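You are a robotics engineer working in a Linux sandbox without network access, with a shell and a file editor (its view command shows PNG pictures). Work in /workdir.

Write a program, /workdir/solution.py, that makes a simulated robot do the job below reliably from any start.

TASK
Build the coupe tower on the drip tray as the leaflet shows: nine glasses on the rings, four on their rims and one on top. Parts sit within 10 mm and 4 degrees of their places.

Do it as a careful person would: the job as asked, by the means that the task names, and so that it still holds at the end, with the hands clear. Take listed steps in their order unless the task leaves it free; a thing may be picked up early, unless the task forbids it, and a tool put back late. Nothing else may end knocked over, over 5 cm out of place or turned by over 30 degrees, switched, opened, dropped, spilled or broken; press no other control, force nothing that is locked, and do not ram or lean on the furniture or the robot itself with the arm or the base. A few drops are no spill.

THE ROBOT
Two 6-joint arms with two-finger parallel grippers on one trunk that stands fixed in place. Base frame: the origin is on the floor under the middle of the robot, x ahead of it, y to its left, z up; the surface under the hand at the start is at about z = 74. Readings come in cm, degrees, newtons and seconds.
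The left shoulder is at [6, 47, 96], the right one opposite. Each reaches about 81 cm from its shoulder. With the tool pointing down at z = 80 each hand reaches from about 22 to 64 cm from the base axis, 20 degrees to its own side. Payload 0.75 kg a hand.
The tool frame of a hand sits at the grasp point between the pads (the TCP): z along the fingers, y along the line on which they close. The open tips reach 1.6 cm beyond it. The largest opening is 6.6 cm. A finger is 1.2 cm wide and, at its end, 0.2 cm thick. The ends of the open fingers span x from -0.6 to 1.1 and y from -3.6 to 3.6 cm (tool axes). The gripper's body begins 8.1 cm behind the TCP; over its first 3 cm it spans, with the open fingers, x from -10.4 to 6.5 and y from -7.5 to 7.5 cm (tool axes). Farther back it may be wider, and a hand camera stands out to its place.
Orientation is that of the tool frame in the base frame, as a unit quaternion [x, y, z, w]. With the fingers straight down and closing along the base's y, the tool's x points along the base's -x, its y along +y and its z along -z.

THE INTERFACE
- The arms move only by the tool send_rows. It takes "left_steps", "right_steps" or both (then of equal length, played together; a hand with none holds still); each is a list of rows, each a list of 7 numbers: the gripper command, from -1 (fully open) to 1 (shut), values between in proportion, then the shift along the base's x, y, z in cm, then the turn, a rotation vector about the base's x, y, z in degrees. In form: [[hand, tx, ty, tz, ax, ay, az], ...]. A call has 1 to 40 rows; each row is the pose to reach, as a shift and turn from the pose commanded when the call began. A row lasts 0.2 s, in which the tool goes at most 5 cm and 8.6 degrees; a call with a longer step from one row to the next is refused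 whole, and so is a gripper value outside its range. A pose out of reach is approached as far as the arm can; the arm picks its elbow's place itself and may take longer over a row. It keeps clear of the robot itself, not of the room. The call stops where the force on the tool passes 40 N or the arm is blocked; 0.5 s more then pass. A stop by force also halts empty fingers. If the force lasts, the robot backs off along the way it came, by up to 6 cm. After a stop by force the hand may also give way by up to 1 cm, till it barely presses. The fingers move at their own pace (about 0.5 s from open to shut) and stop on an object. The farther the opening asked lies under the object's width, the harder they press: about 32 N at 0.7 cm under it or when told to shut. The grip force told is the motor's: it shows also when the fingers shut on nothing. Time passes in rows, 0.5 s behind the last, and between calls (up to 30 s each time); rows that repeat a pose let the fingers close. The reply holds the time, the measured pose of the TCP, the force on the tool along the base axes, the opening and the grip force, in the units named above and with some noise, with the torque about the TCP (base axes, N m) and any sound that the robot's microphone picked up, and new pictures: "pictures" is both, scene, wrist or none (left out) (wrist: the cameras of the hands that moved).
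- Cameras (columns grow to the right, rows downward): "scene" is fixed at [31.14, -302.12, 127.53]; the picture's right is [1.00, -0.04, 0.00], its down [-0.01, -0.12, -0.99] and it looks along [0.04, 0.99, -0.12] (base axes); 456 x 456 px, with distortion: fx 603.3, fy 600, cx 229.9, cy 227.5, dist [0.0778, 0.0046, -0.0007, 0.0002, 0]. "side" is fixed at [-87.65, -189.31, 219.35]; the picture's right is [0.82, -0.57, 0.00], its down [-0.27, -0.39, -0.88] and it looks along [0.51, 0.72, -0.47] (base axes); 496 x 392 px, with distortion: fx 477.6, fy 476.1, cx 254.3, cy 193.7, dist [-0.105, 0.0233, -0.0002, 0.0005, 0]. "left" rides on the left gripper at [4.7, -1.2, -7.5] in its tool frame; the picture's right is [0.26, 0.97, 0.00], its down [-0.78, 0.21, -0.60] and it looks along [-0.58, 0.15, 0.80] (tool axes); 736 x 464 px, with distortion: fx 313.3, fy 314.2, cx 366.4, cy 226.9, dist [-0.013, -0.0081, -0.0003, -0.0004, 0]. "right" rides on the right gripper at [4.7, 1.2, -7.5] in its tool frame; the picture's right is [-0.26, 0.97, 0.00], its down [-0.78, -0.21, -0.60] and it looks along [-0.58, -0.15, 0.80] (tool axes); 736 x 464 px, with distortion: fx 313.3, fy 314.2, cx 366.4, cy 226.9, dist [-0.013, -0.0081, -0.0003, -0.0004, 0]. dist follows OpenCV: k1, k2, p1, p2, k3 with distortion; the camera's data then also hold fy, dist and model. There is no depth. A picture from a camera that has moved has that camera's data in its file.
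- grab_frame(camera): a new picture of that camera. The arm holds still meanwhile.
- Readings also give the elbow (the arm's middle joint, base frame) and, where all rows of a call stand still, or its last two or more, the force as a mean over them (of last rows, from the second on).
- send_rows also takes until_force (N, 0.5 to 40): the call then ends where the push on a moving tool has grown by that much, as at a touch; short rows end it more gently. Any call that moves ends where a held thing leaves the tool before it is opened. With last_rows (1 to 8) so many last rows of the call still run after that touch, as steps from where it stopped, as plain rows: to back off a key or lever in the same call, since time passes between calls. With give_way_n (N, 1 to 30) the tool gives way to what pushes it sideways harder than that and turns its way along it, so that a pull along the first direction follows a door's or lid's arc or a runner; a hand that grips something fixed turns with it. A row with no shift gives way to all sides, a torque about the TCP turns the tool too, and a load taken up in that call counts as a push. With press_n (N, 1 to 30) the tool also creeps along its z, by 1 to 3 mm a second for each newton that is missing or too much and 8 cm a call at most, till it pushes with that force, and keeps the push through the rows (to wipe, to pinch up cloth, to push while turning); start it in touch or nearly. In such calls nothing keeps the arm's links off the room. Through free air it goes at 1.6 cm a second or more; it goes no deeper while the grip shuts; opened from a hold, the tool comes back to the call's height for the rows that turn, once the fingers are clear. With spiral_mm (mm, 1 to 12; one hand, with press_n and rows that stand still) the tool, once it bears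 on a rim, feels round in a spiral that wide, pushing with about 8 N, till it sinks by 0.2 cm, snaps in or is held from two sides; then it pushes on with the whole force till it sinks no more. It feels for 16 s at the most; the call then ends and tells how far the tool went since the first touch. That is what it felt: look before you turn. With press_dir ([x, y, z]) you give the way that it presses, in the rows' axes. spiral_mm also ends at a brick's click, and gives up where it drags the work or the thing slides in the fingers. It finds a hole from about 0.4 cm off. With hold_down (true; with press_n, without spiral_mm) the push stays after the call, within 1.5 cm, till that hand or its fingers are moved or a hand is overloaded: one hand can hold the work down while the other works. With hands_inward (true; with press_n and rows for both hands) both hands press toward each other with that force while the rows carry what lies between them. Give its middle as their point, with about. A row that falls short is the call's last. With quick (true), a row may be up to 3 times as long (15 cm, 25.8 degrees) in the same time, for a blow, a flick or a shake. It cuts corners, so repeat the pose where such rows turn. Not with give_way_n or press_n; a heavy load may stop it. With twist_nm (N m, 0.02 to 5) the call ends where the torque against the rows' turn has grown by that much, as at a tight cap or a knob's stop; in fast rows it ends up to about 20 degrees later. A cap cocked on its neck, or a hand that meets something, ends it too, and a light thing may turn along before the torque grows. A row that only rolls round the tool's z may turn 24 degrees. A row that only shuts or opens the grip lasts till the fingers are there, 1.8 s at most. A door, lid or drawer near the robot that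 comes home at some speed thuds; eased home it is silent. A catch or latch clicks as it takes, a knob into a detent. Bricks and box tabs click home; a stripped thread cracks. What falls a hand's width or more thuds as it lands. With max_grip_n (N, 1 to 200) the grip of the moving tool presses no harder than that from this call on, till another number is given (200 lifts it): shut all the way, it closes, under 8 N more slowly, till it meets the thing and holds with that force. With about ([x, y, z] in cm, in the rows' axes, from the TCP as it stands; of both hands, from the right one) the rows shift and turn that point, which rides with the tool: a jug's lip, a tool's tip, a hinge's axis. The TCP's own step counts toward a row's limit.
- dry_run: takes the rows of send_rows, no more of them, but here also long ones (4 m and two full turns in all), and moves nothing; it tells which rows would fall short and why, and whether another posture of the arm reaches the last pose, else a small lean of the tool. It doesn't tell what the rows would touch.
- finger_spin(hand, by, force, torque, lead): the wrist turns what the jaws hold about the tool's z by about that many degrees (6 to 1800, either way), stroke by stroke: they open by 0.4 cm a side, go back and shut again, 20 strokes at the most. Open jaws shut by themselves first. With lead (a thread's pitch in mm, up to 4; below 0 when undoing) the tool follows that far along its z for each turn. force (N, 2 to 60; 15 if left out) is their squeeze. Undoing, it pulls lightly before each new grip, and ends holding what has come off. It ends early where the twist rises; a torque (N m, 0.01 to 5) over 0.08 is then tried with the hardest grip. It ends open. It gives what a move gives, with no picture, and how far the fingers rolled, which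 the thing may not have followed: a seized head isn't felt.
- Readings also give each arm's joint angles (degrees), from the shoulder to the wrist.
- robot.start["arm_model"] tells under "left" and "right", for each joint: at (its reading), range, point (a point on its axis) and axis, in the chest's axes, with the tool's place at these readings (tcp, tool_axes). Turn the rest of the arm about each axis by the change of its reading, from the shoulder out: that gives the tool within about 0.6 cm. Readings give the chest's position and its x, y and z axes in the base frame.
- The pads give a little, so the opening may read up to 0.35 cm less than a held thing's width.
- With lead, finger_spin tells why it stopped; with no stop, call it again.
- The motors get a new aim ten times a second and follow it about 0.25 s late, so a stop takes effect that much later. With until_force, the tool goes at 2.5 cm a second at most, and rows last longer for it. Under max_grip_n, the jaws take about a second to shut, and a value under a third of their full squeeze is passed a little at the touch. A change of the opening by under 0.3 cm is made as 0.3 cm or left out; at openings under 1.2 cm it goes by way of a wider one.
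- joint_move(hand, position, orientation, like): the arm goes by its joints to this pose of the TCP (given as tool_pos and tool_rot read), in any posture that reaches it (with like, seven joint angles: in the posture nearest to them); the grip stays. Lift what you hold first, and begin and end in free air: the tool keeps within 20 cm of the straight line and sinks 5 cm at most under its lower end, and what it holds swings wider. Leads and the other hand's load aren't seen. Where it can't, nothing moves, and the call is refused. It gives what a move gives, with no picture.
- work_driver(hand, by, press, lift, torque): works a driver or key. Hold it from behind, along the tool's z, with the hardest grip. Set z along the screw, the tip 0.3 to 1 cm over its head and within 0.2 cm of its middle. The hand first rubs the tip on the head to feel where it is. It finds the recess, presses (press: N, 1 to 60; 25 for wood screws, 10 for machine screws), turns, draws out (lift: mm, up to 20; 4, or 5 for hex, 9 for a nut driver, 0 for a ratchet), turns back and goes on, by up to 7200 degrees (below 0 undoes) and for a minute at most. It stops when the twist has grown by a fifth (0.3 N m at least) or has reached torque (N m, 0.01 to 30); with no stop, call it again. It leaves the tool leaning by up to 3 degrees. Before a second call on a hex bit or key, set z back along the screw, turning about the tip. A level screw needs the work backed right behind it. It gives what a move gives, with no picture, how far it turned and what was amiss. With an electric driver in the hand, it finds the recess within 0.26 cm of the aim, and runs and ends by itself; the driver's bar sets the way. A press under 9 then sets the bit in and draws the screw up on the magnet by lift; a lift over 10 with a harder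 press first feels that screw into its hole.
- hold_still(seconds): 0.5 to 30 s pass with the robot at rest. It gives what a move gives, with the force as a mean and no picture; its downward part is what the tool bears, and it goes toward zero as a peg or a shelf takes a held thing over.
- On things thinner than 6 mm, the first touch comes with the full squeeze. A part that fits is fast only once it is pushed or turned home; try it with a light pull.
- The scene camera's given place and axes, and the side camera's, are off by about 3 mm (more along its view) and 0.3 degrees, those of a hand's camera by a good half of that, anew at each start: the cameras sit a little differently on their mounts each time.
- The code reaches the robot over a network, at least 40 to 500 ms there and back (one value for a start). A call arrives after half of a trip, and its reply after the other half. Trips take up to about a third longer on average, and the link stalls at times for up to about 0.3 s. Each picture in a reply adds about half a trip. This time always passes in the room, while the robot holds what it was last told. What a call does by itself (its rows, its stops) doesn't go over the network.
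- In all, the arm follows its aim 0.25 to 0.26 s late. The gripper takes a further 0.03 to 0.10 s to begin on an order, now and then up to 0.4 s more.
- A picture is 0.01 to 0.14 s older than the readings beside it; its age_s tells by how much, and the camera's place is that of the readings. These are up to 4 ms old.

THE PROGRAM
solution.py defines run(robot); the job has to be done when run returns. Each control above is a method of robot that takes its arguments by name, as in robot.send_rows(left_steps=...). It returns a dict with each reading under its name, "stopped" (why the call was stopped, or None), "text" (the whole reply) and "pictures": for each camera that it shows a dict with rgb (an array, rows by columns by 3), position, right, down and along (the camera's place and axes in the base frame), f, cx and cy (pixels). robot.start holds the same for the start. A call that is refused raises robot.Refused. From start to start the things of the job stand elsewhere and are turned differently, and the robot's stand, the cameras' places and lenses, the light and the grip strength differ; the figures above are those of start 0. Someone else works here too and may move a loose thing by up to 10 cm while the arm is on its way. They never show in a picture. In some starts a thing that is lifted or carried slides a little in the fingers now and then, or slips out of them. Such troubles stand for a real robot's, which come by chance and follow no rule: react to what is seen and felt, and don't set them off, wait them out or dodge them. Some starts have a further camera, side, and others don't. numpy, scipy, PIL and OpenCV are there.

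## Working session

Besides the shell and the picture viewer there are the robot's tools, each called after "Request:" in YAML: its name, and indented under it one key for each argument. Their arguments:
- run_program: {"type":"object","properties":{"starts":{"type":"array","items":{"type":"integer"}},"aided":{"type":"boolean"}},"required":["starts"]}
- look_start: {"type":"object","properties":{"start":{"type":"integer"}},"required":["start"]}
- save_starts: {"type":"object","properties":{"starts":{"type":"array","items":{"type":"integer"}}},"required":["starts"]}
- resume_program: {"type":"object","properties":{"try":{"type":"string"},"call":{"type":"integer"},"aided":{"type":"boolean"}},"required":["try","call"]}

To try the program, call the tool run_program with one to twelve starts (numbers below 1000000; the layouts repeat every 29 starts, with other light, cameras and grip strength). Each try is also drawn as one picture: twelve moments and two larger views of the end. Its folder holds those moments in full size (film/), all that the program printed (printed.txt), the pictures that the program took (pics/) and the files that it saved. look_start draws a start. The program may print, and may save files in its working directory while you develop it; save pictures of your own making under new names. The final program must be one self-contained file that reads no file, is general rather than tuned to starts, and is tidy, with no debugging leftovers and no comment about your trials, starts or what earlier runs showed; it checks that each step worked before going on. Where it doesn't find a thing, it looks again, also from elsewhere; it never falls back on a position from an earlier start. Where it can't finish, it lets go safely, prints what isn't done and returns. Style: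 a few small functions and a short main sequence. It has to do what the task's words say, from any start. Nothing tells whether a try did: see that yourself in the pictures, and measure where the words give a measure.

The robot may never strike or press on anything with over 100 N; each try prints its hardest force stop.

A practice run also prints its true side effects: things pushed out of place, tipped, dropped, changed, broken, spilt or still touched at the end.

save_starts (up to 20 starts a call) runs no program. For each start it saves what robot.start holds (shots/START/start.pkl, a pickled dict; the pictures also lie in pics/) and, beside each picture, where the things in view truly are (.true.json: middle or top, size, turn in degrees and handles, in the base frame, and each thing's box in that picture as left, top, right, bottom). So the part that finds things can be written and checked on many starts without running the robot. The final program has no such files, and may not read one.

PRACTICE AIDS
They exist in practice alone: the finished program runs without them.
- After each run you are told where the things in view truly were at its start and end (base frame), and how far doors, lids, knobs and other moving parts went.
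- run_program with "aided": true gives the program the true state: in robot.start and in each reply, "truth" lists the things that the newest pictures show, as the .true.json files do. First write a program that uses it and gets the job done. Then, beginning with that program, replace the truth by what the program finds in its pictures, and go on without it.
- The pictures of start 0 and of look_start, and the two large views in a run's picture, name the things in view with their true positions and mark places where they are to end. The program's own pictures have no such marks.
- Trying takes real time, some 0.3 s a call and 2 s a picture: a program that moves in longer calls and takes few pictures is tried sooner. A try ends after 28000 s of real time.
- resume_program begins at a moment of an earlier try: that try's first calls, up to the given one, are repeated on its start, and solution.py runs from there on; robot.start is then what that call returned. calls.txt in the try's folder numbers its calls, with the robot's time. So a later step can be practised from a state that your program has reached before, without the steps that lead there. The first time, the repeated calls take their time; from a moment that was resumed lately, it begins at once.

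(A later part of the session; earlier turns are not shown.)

View /workdir/dev/v.png

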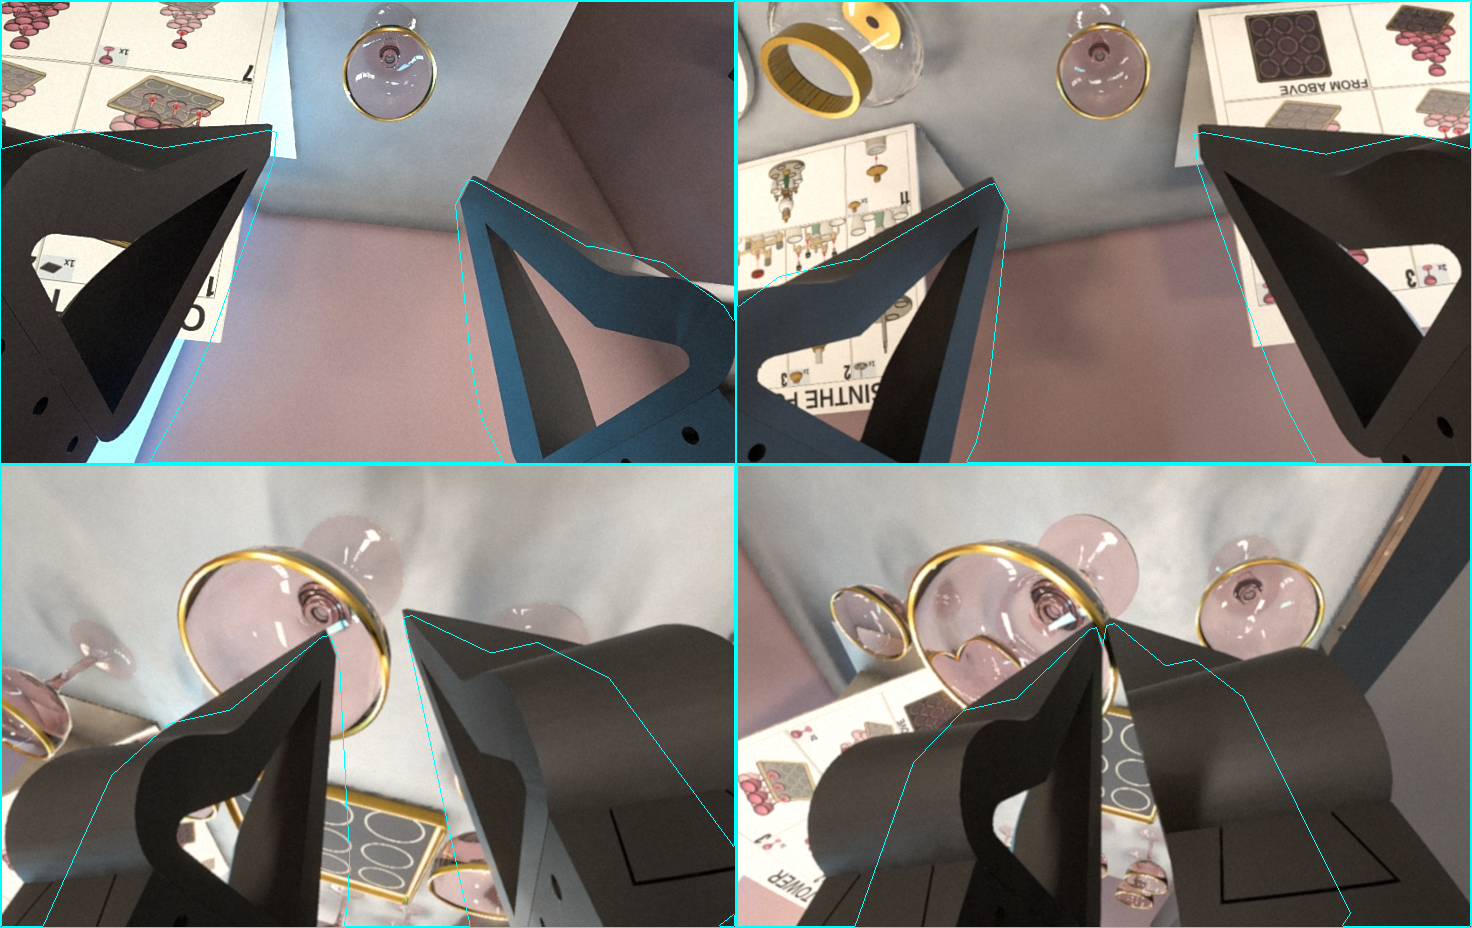

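```bash
cd /workdir; ls; ls src dev runs; for f in src/*.py; do echo "#### $f"; cat $f; done
```

```text
dev
pics
runs
shots
solution.py
src
start0
dev:
a1.py
a2.py
a3.py
a4.py
a5.py
a6.py
a7.py
base.py
base2.py
cam.py
e1.py
e2.py
e3.py
e4.py
e5.py
harness.py
kin.py
lay_a.png
lay_b.png
layouts.py
lib.py
plot.py
poses4.pkl
ringfit.py
t0.py
t1.py
t2.py
v.png
v2.png

runs:
003_start10
004_start10
005_start10
006_start10
007_start10
008_start19
008_start22
008_start3

src:
10_head.py
20_view.py
30_rims.py
40_arm.py
50_survey.py
#### src/10_head.py
"""Builds the coupe tower on the drip tray in the leaflet's order.

Each arm first calibrates itself on the tray's rings. The coupes are found by their gold rims,
pinched by the wall of the bowl, measured in the hand, set down and looked at again.
Lengths are in cm and angles in radians unless a name or comment says otherwise.
"""
import cv2
import numpy as np
from scipy import ndimage
from scipy.optimize import least_squares
from scipy.spatial.transform import Rotation

UP = np.array([0.0, 0.0, 1.0])
DEG = np.pi / 180

# The tray and the coupes.
TABLE_Z = 74.0
MAT_Z = TABLE_Z + 0.4
RING_PITCH, RING_RADIUS = 7.7, 3.1
HEIGHT, BOWL_RADIUS, FOOT_RADIUS = 8.9, 3.7, 3.0
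BAND_RADIUS, BAND_DROP = 3.58, 0.16        # middle line of the gold band
BAND_THICK, BAND_TALL = 0.12, 0.18         # its half sizes
WALL_SLOPE = 14 * DEG

# The arms.
UPPER_ARM, FOREARM, HAND = 30.594, 30.0, 20.0
UPPER_ARM_BEND = 11.31 * DEG
FULL_OPENING = 6.6


class Trouble(Exception):
    """A step did not work."""


# ---------------------------------------------------------------- geometry

def turn(vector):
    return Rotation.from_rotvec(np.array(vector, float)).as_matrix()


def turn_between(new, old):
    return Rotation.from_matrix(new @ np.swapaxes(old, -1, -2)).as_rotvec()


def about_z(angle):
    return turn(np.multiply.outer(angle, UP))


def about_y(angle):
    return turn(np.multiply.outer(angle, [0.0, 1.0, 0.0]))


def length(vectors):
    return np.linalg.norm(vectors, axis=-1)


def unit(vectors):
    return vectors / (length(vectors)[..., None] + 1e-12)


def apply(matrices, vectors):
    return np.einsum('...ij,...j->...i', matrices, vectors)


def forward(q):
    """Tool position (from the shoulder) and axes for joint angles q[..., 6]."""
    heading = about_z(q[..., 0])
    upper, fore = heading @ about_y(q[..., 1]), heading @ about_y(q[..., 1] + q[..., 2])
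    axes = fore @ about_z(q[..., 3]) @ about_y(q[..., 4]) @ about_z(q[..., 5])
    return upper[..., 2] * UPPER_ARM + fore[..., 2] * FOREARM + axes[..., 2] * HAND, axes


def inverse(position, axes):
    """Joint angles, elbow up and wrist bent down; out of reach, the elbow comes out straight."""
    wrist = position - axes[..., 2] * HAND
    heading = np.arctan2(wrist[..., 1], wrist[..., 0])
    cosine = (length(wrist) ** 2 - UPPER_ARM ** 2 - FOREARM ** 2) / (2 * UPPER_ARM * FOREARM)
    elbow = np.arccos(np.clip(cosine, -1, 1))
    pitch = (np.arctan2(length(wrist[..., :2]), wrist[..., 2])
             - np.arctan2(FOREARM * np.sin(elbow), UPPER_ARM + FOREARM * np.cos(elbow)))
    rest = np.swapaxes(about_z(heading) @ about_y(pitch + elbow), -1, -2) @ axes
    return np.stack([heading, pitch, elbow, np.arctan2(rest[..., 1, 2], rest[..., 0, 2]),
                     np.arccos(np.clip(rest[..., 2, 2], -1, 1)),
                     np.arctan2(rest[..., 2, 1], -rest[..., 2, 0])], -1)


def joint_margin(q):
    """How far a posture is from joint limits, a straight elbow and a straight wrist."""
    low = np.array([-120, -70, 18, -125, 14, -168]) * DEG
    high = np.array([120, 78, 150, 125, 118, 168]) * DEG
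    return np.minimum(q - low, high - q).min(-1)

#### src/20_view.py

# ---------------------------------------------------------------- pictures

# One finger as cuts across it (tool frame, pad at y = 0): z, least and greatest x, thickness.
FINGER_CUTS = [(1.8, -0.5, 0.55, 0.25), (-3.0, -2.2, 1.65, 1.35), (-3.7, -2.4, 2.25, 1.6),
               (-4.7, -2.5, 2.3, 1.9), (-6.6, -1.8, 1.8, 2.0)]
FINGER = np.array([[[x, y, z] for x in (low, high) for y in (0, thick)] for z, low, high, thick in FINGER_CUTS])


class View:
    """A hand camera's picture, with the calibrated pose from which it was taken."""

    def __init__(self, picture, q, camera, tool, opening):
        self.q, self.tool = q, tool
        self.position, self.axes = camera
        self.focal = np.array([picture['f'], picture.get('fy', picture['f'])])
        self.middle = np.array([picture['cx'], picture['cy']])
        self.lens = picture.get('dist', np.zeros(5))
        rgb = cv2.GaussianBlur(np.asarray(picture['rgb'], np.float32), (0, 0), 0.7)
        self.grey = rgb.mean(2)
        self.gold = np.log((rgb[..., 1] + 12) / (rgb[..., 2] + 12))
        self.free = np.zeros(self.grey.shape, np.float32)
        self.free[2:-2, 2:-2] = 1
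        for side in (1, -1):
            cuts = self.pixels(tool[0] + ((FINGER + [0, opening / 2, 0]) * [1, side, 1]) @ tool[1].T)
            for pair in zip(cuts, cuts[1:]):
                cv2.fillConvexPoly(self.free, cv2.convexHull(np.vstack(pair).astype(np.int32)), 0)

    def pixels(self, points):
        local = (points - self.position) @ self.axes
        x, y = np.moveaxis(local[..., :2] / np.maximum(local[..., 2:], 0.05), -1, 0)
        k1, k2, p1, p2, k3 = self.lens
        r2 = np.minimum(x * x + y * y, 2.5)
        gain = 1 + r2 * (k1 + r2 * (k2 + r2 * k3))
        flat = np.stack([x * gain + 2 * p1 * x * y + p2 * r2 + 2 * p2 * np.minimum(x * x, r2),
                         y * gain + 2 * p2 * x * y + p1 * r2 + 2 * p1 * np.minimum(y * y, r2)], -1)
        return np.clip(flat, -30, 30) * self.focal + self.middle

    def read(self, image, pixels):
        return ndimage.map_coordinates(image, [pixels[..., 1], pixels[..., 0]], order=1)

    def sees(self, pixels):
        return self.read(self.free, pixels) > 0.99

    def plan(self, image, corner, size, cell):
        """The picture laid out on a level plane (rows along x), and where that is in view."""
        grid = np.moveaxis(np.mgrid[:size[0], :size[1], :1][..., 0], 0, -1)
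        pixels = self.pixels(corner + grid * cell)
        return self.read(image, pixels), self.sees(pixels)


def circle(count):
    angles = np.arange(count) * 2 * np.pi / count
    return np.stack([np.cos(angles), np.sin(angles), 0 * angles], -1)


def ridges(image, narrow, wide):
    return cv2.GaussianBlur(image, (0, 0), narrow) - cv2.GaussianBlur(image, (0, 0), wide)


def trace_line(view, image, points, along, half_width, reach):
    """Looks across a predicted curve for a bright line that is half_width pixels wide a side.

    Returns the line's pixels, the curve's normals, the line's contrast and which points are in view.
    """
    pixels = view.pixels(points)
    normals = unit(view.pixels(points + 0.01 * along) - pixels)[:, ::-1] * [1, -1]
    shifts = np.arange(-reach, reach + 0.01, 0.5)

    def at(across):
        return pixels[:, None] + normals[:, None] * (shifts + across[:, None])[..., None]

    inner, outer = np.maximum(half_width - 1.2, 0), half_width + 1.8
    steps = np.array([view.read(image, at(s * inner)) - view.read(image, at(s * outer)) for s in (1, -1)])
    free = view.sees(at(outer)) & view.sees(at(-outer))
    score = np.where(free, steps.mean(0), 0)
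    rows, best = np.arange(len(points)), np.clip(score.argmax(1), 1, len(shifts) - 2)
    before, peak, after = (score[rows, best + k] for k in (-1, 0, 1))
    found = shifts[best] + 0.25 * (after - before) / np.maximum(2 * peak - before - after, 1e-6)
    is_peak = (peak >= np.maximum(before, after)) & free[rows, best - 1] & free[rows, best + 1]
    contrast = np.where(is_peak, steps.min(0)[rows, best], 0)
    return pixels + normals * np.clip(found, -reach, reach)[:, None], normals, contrast, free[:, len(shifts) // 2]


def fit_curve(view, shape, pixels, normals, start, mean, spread, tolerance):
    """Robust fit of shape(parameters) to traced pixels under a Gaussian prior.

    Returns the parameters, each pixel's miss and the information that the pixels give.
    """
    def misses(x):
        return ((view.pixels(shape(x)) - pixels) * normals).sum(1)

    x = np.array(start, float)
    for _ in range(5):
        miss = misses(x)
        slopes = np.stack([(misses(x + 1e-4 * e) - miss) / 1e-4 for e in np.eye(len(x))], 1)
        weights = 1 / (tolerance ** 2 + miss ** 2) ** 2 * tolerance ** 2
        information = slopes.T @ (slopes * weights[:, None])
        x -= np.linalg.solve(information + np.diag(spread ** -2.0),
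                             slopes.T @ (weights * miss) + (x - mean) / spread ** 2)
    return x, misses(x), information


# ---------------------------------------------------------------- the tray

RING_MIDDLES = np.array([[i, j, 0.0] for i in (-1, 0, 1) for j in (-1, 0, 1)]) * RING_PITCH


def search_tray(view, around, span):
    """The likeliest place and turn of the nine rings within span of a point."""
    cell, half = 0.2, 60
    size = int(2 * span / cell) + 2 * half + 1
    corner = np.array([*(around[:2] - span - half * cell), MAT_Z])
    plan, seen = view.plan(view.grey, corner, (size, size), cell)
    lines = np.clip(ridges(np.log(plan + 15), 0.8, 2.5), -0.1, 0.1) * ndimage.binary_erosion(seen, iterations=4)
    lines = cv2.GaussianBlur(lines.astype(np.float32), (0, 0), 1.0)
    rings = (RING_MIDDLES[:, None] + RING_RADIUS * circle(100)).reshape(-1, 3)
    best = (-np.inf, None)
    for yaw in np.arange(-45, 45, 2.5) * DEG:
        for scale in (0.94, 0.97, 1.0, 1.03, 1.06):
            cells = np.rint(rings @ about_z(yaw).T * scale / cell).astype(int) + half + 20
            pattern = np.zeros((2 * half + 41,) * 2, np.float32)
            pattern[cells[:, 0], cells[:, 1]] = 1
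            score = cv2.filter2D(lines, -1, pattern / pattern.sum(), borderType=cv2.BORDER_CONSTANT)[half:-half, half:-half]
            if score.max() > best[0]:
                where = np.array([*np.unravel_index(score.argmax(), score.shape), -half]) + half
                best = (score.max(), (corner + where * cell, about_z(yaw), scale))
    return best[1]


def fit_tray(view, middle, axes, scale=1.0, reaches=(9, 6, 4, 2.5, 2)):
    """The tray's pose as this view has it: middle, axes, information and each ring's traced share."""
    count = 48
    outward = np.tile(circle(count), (9, 1))
    rings = np.repeat(RING_MIDDLES, count, 0) + RING_RADIUS * outward
    middle = view.position + (middle - view.position) / scale
    image, x = np.log(view.grey + 15), np.zeros(6)
    spread = np.array([2, 2, 2, 0.06, 0.06, 0.1])

    def placed(x, points):
        return middle + x[:3] + points @ (turn(x[3:]) @ axes).T

    for reach in reaches:
        pixels, normals, contrast, _ = trace_line(view, image, placed(x, rings), np.cross(UP, outward) @ axes.T,
                                                  np.full(len(rings), 1.2), reach)
        good = contrast > 0.12
        x, miss, information = fit_curve(view, lambda x: placed(x, rings[good]), pixels[good], normals[good],
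                                         x, 0, spread, max(0.4, reach / 4))
    good[good] = np.abs(miss) < 0.7
    return middle + x[:3], turn(x[3:]) @ axes, information, good.reshape(9, count).mean(1)

#### src/30_rims.py

# ---------------------------------------------------------------- the coupes' rims

class Rim:
    """A rim as fitted in one view: its middle, its axis, and how much of it was seen."""

    def __init__(self, middle, axis, in_view, traced):
        self.middle, self.axis, self.in_view, self.traced = middle, axis, in_view, traced
        self.found = in_view > 0.4 and traced > 0.55 * in_view
        self.foot = middle - axis * HEIGHT
        self.tilt = np.arccos(min(axis[2], 1))


def upright(axis):
    """Axes whose z is this one."""
    x = unit(np.cross([0.01, 1, 0.02], axis))
    return np.column_stack([x, np.cross(axis, x), axis])


def gold_of(view):
    return np.tanh((view.gold - np.median(view.gold[view.free > 0])) / 0.35)


def fit_rim(view, middle, axis=UP, spread=(1, 1, 0.4), tilt=0.5 * DEG, reaches=(8, 5, 3, 2)):
    """Fits a rim that is thought to lie within spread (cm) and tilt of this pose."""
    outward, axes, image = circle(120), upright(axis), gold_of(view)
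    band = outward * BAND_RADIUS - UP * BAND_DROP
    x = np.zeros(5)

    def posed(x):
        return turn(axes[:, :2] @ x[3:]) @ axes

    for reach in reaches:
        now = posed(x)
        points, along = middle + x[:3] + band @ now.T, np.cross(UP, outward) @ now.T
        pixels = view.pixels(points)
        normals = unit(view.pixels(points + 0.01 * along) - pixels)[:, ::-1] * [1, -1]
        half_width = np.hypot(*(((view.pixels(points + step) - pixels) * normals).sum(1)
                                for step in (outward @ now.T * BAND_THICK, now[:, 2] * BAND_TALL)))
        pixels, normals, contrast, free = trace_line(view, image, points, along, np.minimum(half_width, 12), reach)
        good = contrast > 0.1
        x, miss, _ = fit_curve(view, lambda x: middle + x[:3] + band[good] @ posed(x).T, pixels[good], normals[good],
                               x, 0, np.array([*spread, tilt, tilt]) * 0.3, max(0.7, reach / 3))
    return Rim(middle + x[:3], posed(x)[:, 2], free.mean(), (np.abs(miss) < 1.2).sum() / len(band))


def search_rims(view, z, span=30):
    """All upright rims at height z within span of the spot under the camera."""
    cell = 0.15
    size = int(2 * span / cell)
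    corner = np.array([*(view.position[:2] - span), z - BAND_DROP])
    plan, seen = view.plan(gold_of(view), corner, (size, size), cell)
    seen = ndimage.binary_erosion(seen, iterations=2).astype(np.float32)
    lines = np.clip(ridges(plan.astype(np.float32), 0.8, 3.0), -0.12, 0.12) * seen
    pattern = np.zeros((61, 61), np.float32)
    pattern[tuple(np.rint(circle(300)[:, :2] * BAND_RADIUS / cell + 30).astype(int).T)] = 1
    total, share = (cv2.filter2D(image, -1, pattern / pattern.sum(), borderType=cv2.BORDER_CONSTANT) for image in (lines, seen))
    score = cv2.GaussianBlur(total / np.maximum(share, 0.5), (0, 0), 1.0)
    peaks = np.argwhere((score == ndimage.maximum_filter(score, 21)) & (score > 0.025))
    rims = [fit_rim(view, np.array([*(corner[:2] + peak * cell), z]), spread=(1, 1, 0.8), reaches=(5, 3, 2)) for peak in peaks]
    return [rim for rim in rims if rim.found and abs(rim.middle[2] - z) < 0.8]

#### src/40_arm.py

# ---------------------------------------------------------------- the arms

# Expected size of an arm's errors: joint offsets, shoulder shift, camera shift and turn, sag, stand tilt.
ERROR_SPREAD = np.r_[np.full(6, 3 * DEG), 3, 3, 1.5, np.full(3, 0.15), np.full(3, 0.25 * DEG),
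                     np.full(3, 0.5 * DEG), np.full(2, 0.2 * DEG)]
# Half the lag that friction leaves between each joint and its command.
USUAL_PLAY = np.array([0.15, 1.15, 0.42, 0.25, 0.15, 0.2]) * DEG


def joint_errors(q, errors):
    """What has to be added to the joints' readings: fixed offsets and the sag under the arm's weight."""
    fore = np.sin(q[..., 1] + q[..., 2])
    loads = [0 * fore, np.sin(q[..., 1]) + 0.6 * fore, fore, 0 * fore, np.sin(q[..., 1] + q[..., 2] + q[..., 4]), 0 * fore]
    return errors[:6] + np.stack(loads, -1) * [0, errors[15], errors[16], 0, errors[17], 0]


class Arm:
    """One arm, moved in true coordinates: its errors and its joints' friction are allowed for."""

    def __init__(self, robot, name):
        self.robot, self.name = robot, name
        self.side = 1 if name == 'left' else -1
        self.shoulder = np.array(robot.start['arm_model'][name]['point'][1]) + np.round(robot.start['chest position'], 1)
        self.errors, self.sightings = np.zeros(len(ERROR_SPREAD)), []
        self.take(robot.start)
        position, axes = self.read_pose
        camera, camera_axes = self.camera_as_read(robot.start['pictures'][name])
        self.mount = axes.T @ (camera - position), axes.T @ camera_axes
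        self.opening = FULL_OPENING
        self.play = np.stack([np.zeros(6), USUAL_PLAY], 1)
        self.play_cov = np.array([np.diag([0.3 * DEG, 0.4 * b]) ** 2 for b in USUAL_PLAY])
        self.command, self.slack = self.q, np.zeros(6)

    def take(self, reply):
        self.read_pose = (np.array(reply[self.name + '_tool_pos']),
                          Rotation.from_quat(reply[self.name + '_tool_rot']).as_matrix())
        self.q = inverse(self.read_pose[0] - self.shoulder, self.read_pose[1])
        self.width = reply[self.name + '_width']

    @staticmethod
    def camera_as_read(picture):
        axes = np.column_stack([picture['right'], picture['down'], picture['along']])
        return np.array(picture['position'], float), Rotation.from_matrix(axes).as_matrix()

    def tool(self, q=None, errors=None):
        """The true pose of the tool at these joint readings."""
        q, errors = self.q if q is None else q, self.errors if errors is None else errors
        position, axes = forward(q + joint_errors(q, errors))
        stand = turn([*errors[18:20], 0])
        return self.shoulder + errors[6:9] + position @ stand.T, stand @ axes

    def camera(self, q, errors):
        position, axes = self.tool(q, errors)
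        return position + axes @ (self.mount[0] + errors[9:12]), axes @ turn(errors[12:15]) @ self.mount[1]

    def joints(self, position, axes):
        """The joint readings at which the tool truly has this pose."""
        stand = turn([*self.errors[18:20], 0])
        q = inverse((position - self.shoulder - self.errors[6:9]) @ stand, stand.T @ axes)
        return q - joint_errors(q - self.errors[:6], self.errors)

    def look(self):
        picture = self.robot.grab_frame(camera=self.name)['pictures'][self.name]
        camera, camera_axes = self.camera_as_read(picture)
        axes = camera_axes @ self.mount[1].T
        q = inverse(camera - axes @ self.mount[0] - self.shoulder, axes)
        return View(picture, q, self.camera(q, self.errors), self.tool(q), self.width)

    def calibrate(self, view, seen, information, tray):
        """Takes in a view in which the tray, whose pose is known, was seen at another."""
        blur = np.diag(np.r_[np.full(3, 0.03), np.full(3, 0.06 * DEG)] ** 2)
        weight = np.linalg.cholesky(np.linalg.inv(np.linalg.inv(information) + blur)).T
        self.sightings.append((view.q, view.axes.T @ (seen[0] - view.position), view.axes.T @ seen[1], *tray, weight))
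        q, local, local_axes, middles, tray_axes, weights = map(np.array, zip(*self.sightings))

        def misses(errors):
            position, axes = self.camera(q, errors)
            miss = np.c_[position + apply(axes, local) - middles, turn_between(axes @ local_axes, tray_axes)]
            return np.r_[apply(weights, miss).ravel(), errors / ERROR_SPREAD]

        self.errors = least_squares(misses, self.errors, x_scale=ERROR_SPREAD, loss='soft_l1', f_scale=3).x

    def resync(self):
        """Makes the commanded pose known by commanding the present one outright."""
        position, axes = self.read_pose
        self.command, self.slack = self.q, np.zeros(6)
        try:
            self.take(self.robot.joint_move(hand=self.name, position=position.tolist(),
                                            orientation=Rotation.from_matrix(axes).as_quat().tolist()))
        except self.robot.Refused:
            self.play_cov[:, 0, 0] += DEG ** 2

    def send(self, commands):
        """Plays joint commands as rows, one each."""
        position, axes = forward(self.command)
        positions, all_axes = forward(np.array(commands))
        rows = np.c_[np.full(len(commands), 1 - 2 * self.opening / FULL_OPENING), positions - position,
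                     turn_between(all_axes, axes) / DEG]
        reply = self.robot.send_rows(**{self.name + '_steps': rows.tolist()})
        self.command = commands[-1]
        self.take(reply)
        if reply['stopped']:
            self.resync()
            raise Trouble(f'the {self.name} arm stopped: {reply["stopped"]}')

    def follow(self, path, pace=3.0):
        """Goes through joint postures at pace cm a row, each command leading its joint by the play."""
        start, commands = self.q, [self.command]
        for old, new in zip([self.q, *path], path):
            for q0, q1 in zip(*(lambda qs: (qs[:-1], qs[1:]))(np.linspace(old, new, row_count(old, new, pace) + 1))):
                self.slack = np.clip(self.slack + (q1 - q0) / (0.1 * DEG), -1, 1)
                command = q1 + self.play[:, 0] + self.play[:, 1] * self.slack
                commands += list(np.linspace(commands[-1], command, row_count(commands[-1], command, 4.4) + 1)[1:])
        commands = commands[1:] + commands[-1:]
        for first in range(0, len(commands), 40):
            self.send(commands[first:first + 40])
        self.learn_play(np.abs(self.q - start).max())

    def learn_play(self, travel):
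        """A small Kalman filter for each joint: command - reading = offset + play * slack."""
        for i, (slack, cov) in enumerate(zip(self.slack, self.play_cov)):
            cov += np.diag([0.03 * DEG + 0.01 * travel, USUAL_PLAY[i] * (0.02 + 0.1 * travel)]) ** 2
            h = np.array([1, slack])
            gain = cov @ h / (h @ cov @ h + (0.06 * DEG) ** 2)
            self.play[i] += gain * (self.command[i] - self.q[i] - h @ self.play[i])
            cov -= np.outer(gain, h @ cov)
        self.play[:, 1] = np.clip(self.play[:, 1], 0.3 * USUAL_PLAY, 2 * USUAL_PLAY)

    def line(self, position, axes, pace=2.0):
        """Moves the tool straight to a pose."""
        start, start_axes = self.tool()
        shares = np.linspace(0, 1, 2 + int(length(position - start) / 2))[1:, None]
        self.follow(self.joints(start + shares * (position - start),
                                turn(shares * turn_between(axes, start_axes)) @ start_axes), pace)

    def fingers(self, opening):
        self.opening = opening
        self.send([self.command] * 3)


def row_count(q0, q1, pace):
    """How many rows a move between two postures takes at pace cm and 1.7 * pace degrees a row."""
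    positions, axes = forward(np.linspace(q0, q1, 5))
    longest = max(length(np.diff(positions, axis=0)).max(), length(turn_between(axes[1:], axes[:-1])).max() / DEG / 1.7)
    return max(1, int(np.ceil(4 * longest / pace)))

#### src/50_survey.py

# ---------------------------------------------------------------- looking round

def posture_to_see(arm, point, height, swing=0.0, roll=0.0, lean=0.0):
    """A posture whose camera, about height above a point, has it in the part clear of the fingers."""
    toward = point - arm.shoulder
    heading = np.arctan2(toward[1], toward[0]) + swing
    leans, pulls = (a.ravel() for a in np.meshgrid(np.arange(-20, 51, 5) * DEG, np.arange(0, 21, 2.0)))
    axes = about_z(heading) @ about_y(np.pi - leans) @ about_z(roll)
    ray = axes @ arm.mount[1] @ unit(np.array([0, -0.33, 1]))
    position = point + ray * height / ray[:, 2:] - axes @ arm.mount[0] - pulls[:, None] * unit(toward * [1, 1, 0])
    q = arm.joints(position, axes)
    cost = np.abs(leans - lean) / DEG + 3 * pulls + 50 * np.maximum(10 - joint_margin(q) / DEG, 0)
    return q[cost.argmin()]


def rise(arm, z):
    """Lifts the tool straight up to z, drawing it in as far as its reach asks."""
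    position, axes = arm.tool()
    if position[2] < z - 1:
        inward = unit((arm.shoulder - position) * [1, 1, 0])
        goals = [*position[:2], z] + np.arange(0, 20, 1.0)[:, None] * inward
        arm.line(goals[np.argmax(arm.joints(goals, axes)[:, 2] > 22 * DEG)], axes, 3.0)


def park(arm):
    """Draws the arm back, high over its own side of the table."""
    arm.follow([np.array([-15 * arm.side, -2, 88, 0, 85, 0]) * DEG], 4.0)


def find_tray(arm):
    """Looks over the table till all nine rings are seen; returns the tray's middle and axes."""
    spots = [np.array([x, y, MAT_Z]) for x, y in ((45, 0), (55, 0), (35, 0), (45, 18), (45, -18), (60, 15), (60, -15))]
    for spot in spots:
        for _ in range(3):
            arm.follow([posture_to_see(arm, spot, 32, lean=10 * DEG)], 4.0)
            view = arm.look()
            middle, axes, _, shares = fit_tray(view, *search_tray(view, spot, 22))
            if shares.min() > 0.4:
                return np.array([*middle[:2], MAT_Z]), about_z(np.arctan2(axes[1, 0], axes[0, 0]))
            if shares.mean() < 0.25:
                break
            spot = np.array([*middle[:2], MAT_Z])
    raise Trouble('the drip tray was not found')


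def calibrate(arm, tray):
    """Views the empty tray from many postures, from which the arm learns its errors."""
    views = [(32, 0, 0, 10), (28, 20, 50, 15), (23, -15, 95, 25), (32, 10, 130, 10), (23, 25, 80, 35), (25, -25, 20, 30),
             (23, 10, -40, 10), (34, -20, -90, 25), (24, 15, -100, 30), (26, 0, -80, 10)]
    for height, swing, roll, lean in views:
        arm.follow([posture_to_see(arm, tray[0], height, swing * DEG, roll * DEG, lean * DEG)], 4.0)
        view = arm.look()
        guess = search_tray(view, tray[0], 3.5) if len(arm.sightings) < 3 else tray
        middle, axes, information, shares = fit_tray(view, *guess)
        if shares.sum() > 3:
            arm.calibrate(view, (middle, axes), information, tray)
    if len(arm.sightings) < 6:
        raise Trouble(f'the {arm.name} arm did not see the rings often enough')
```

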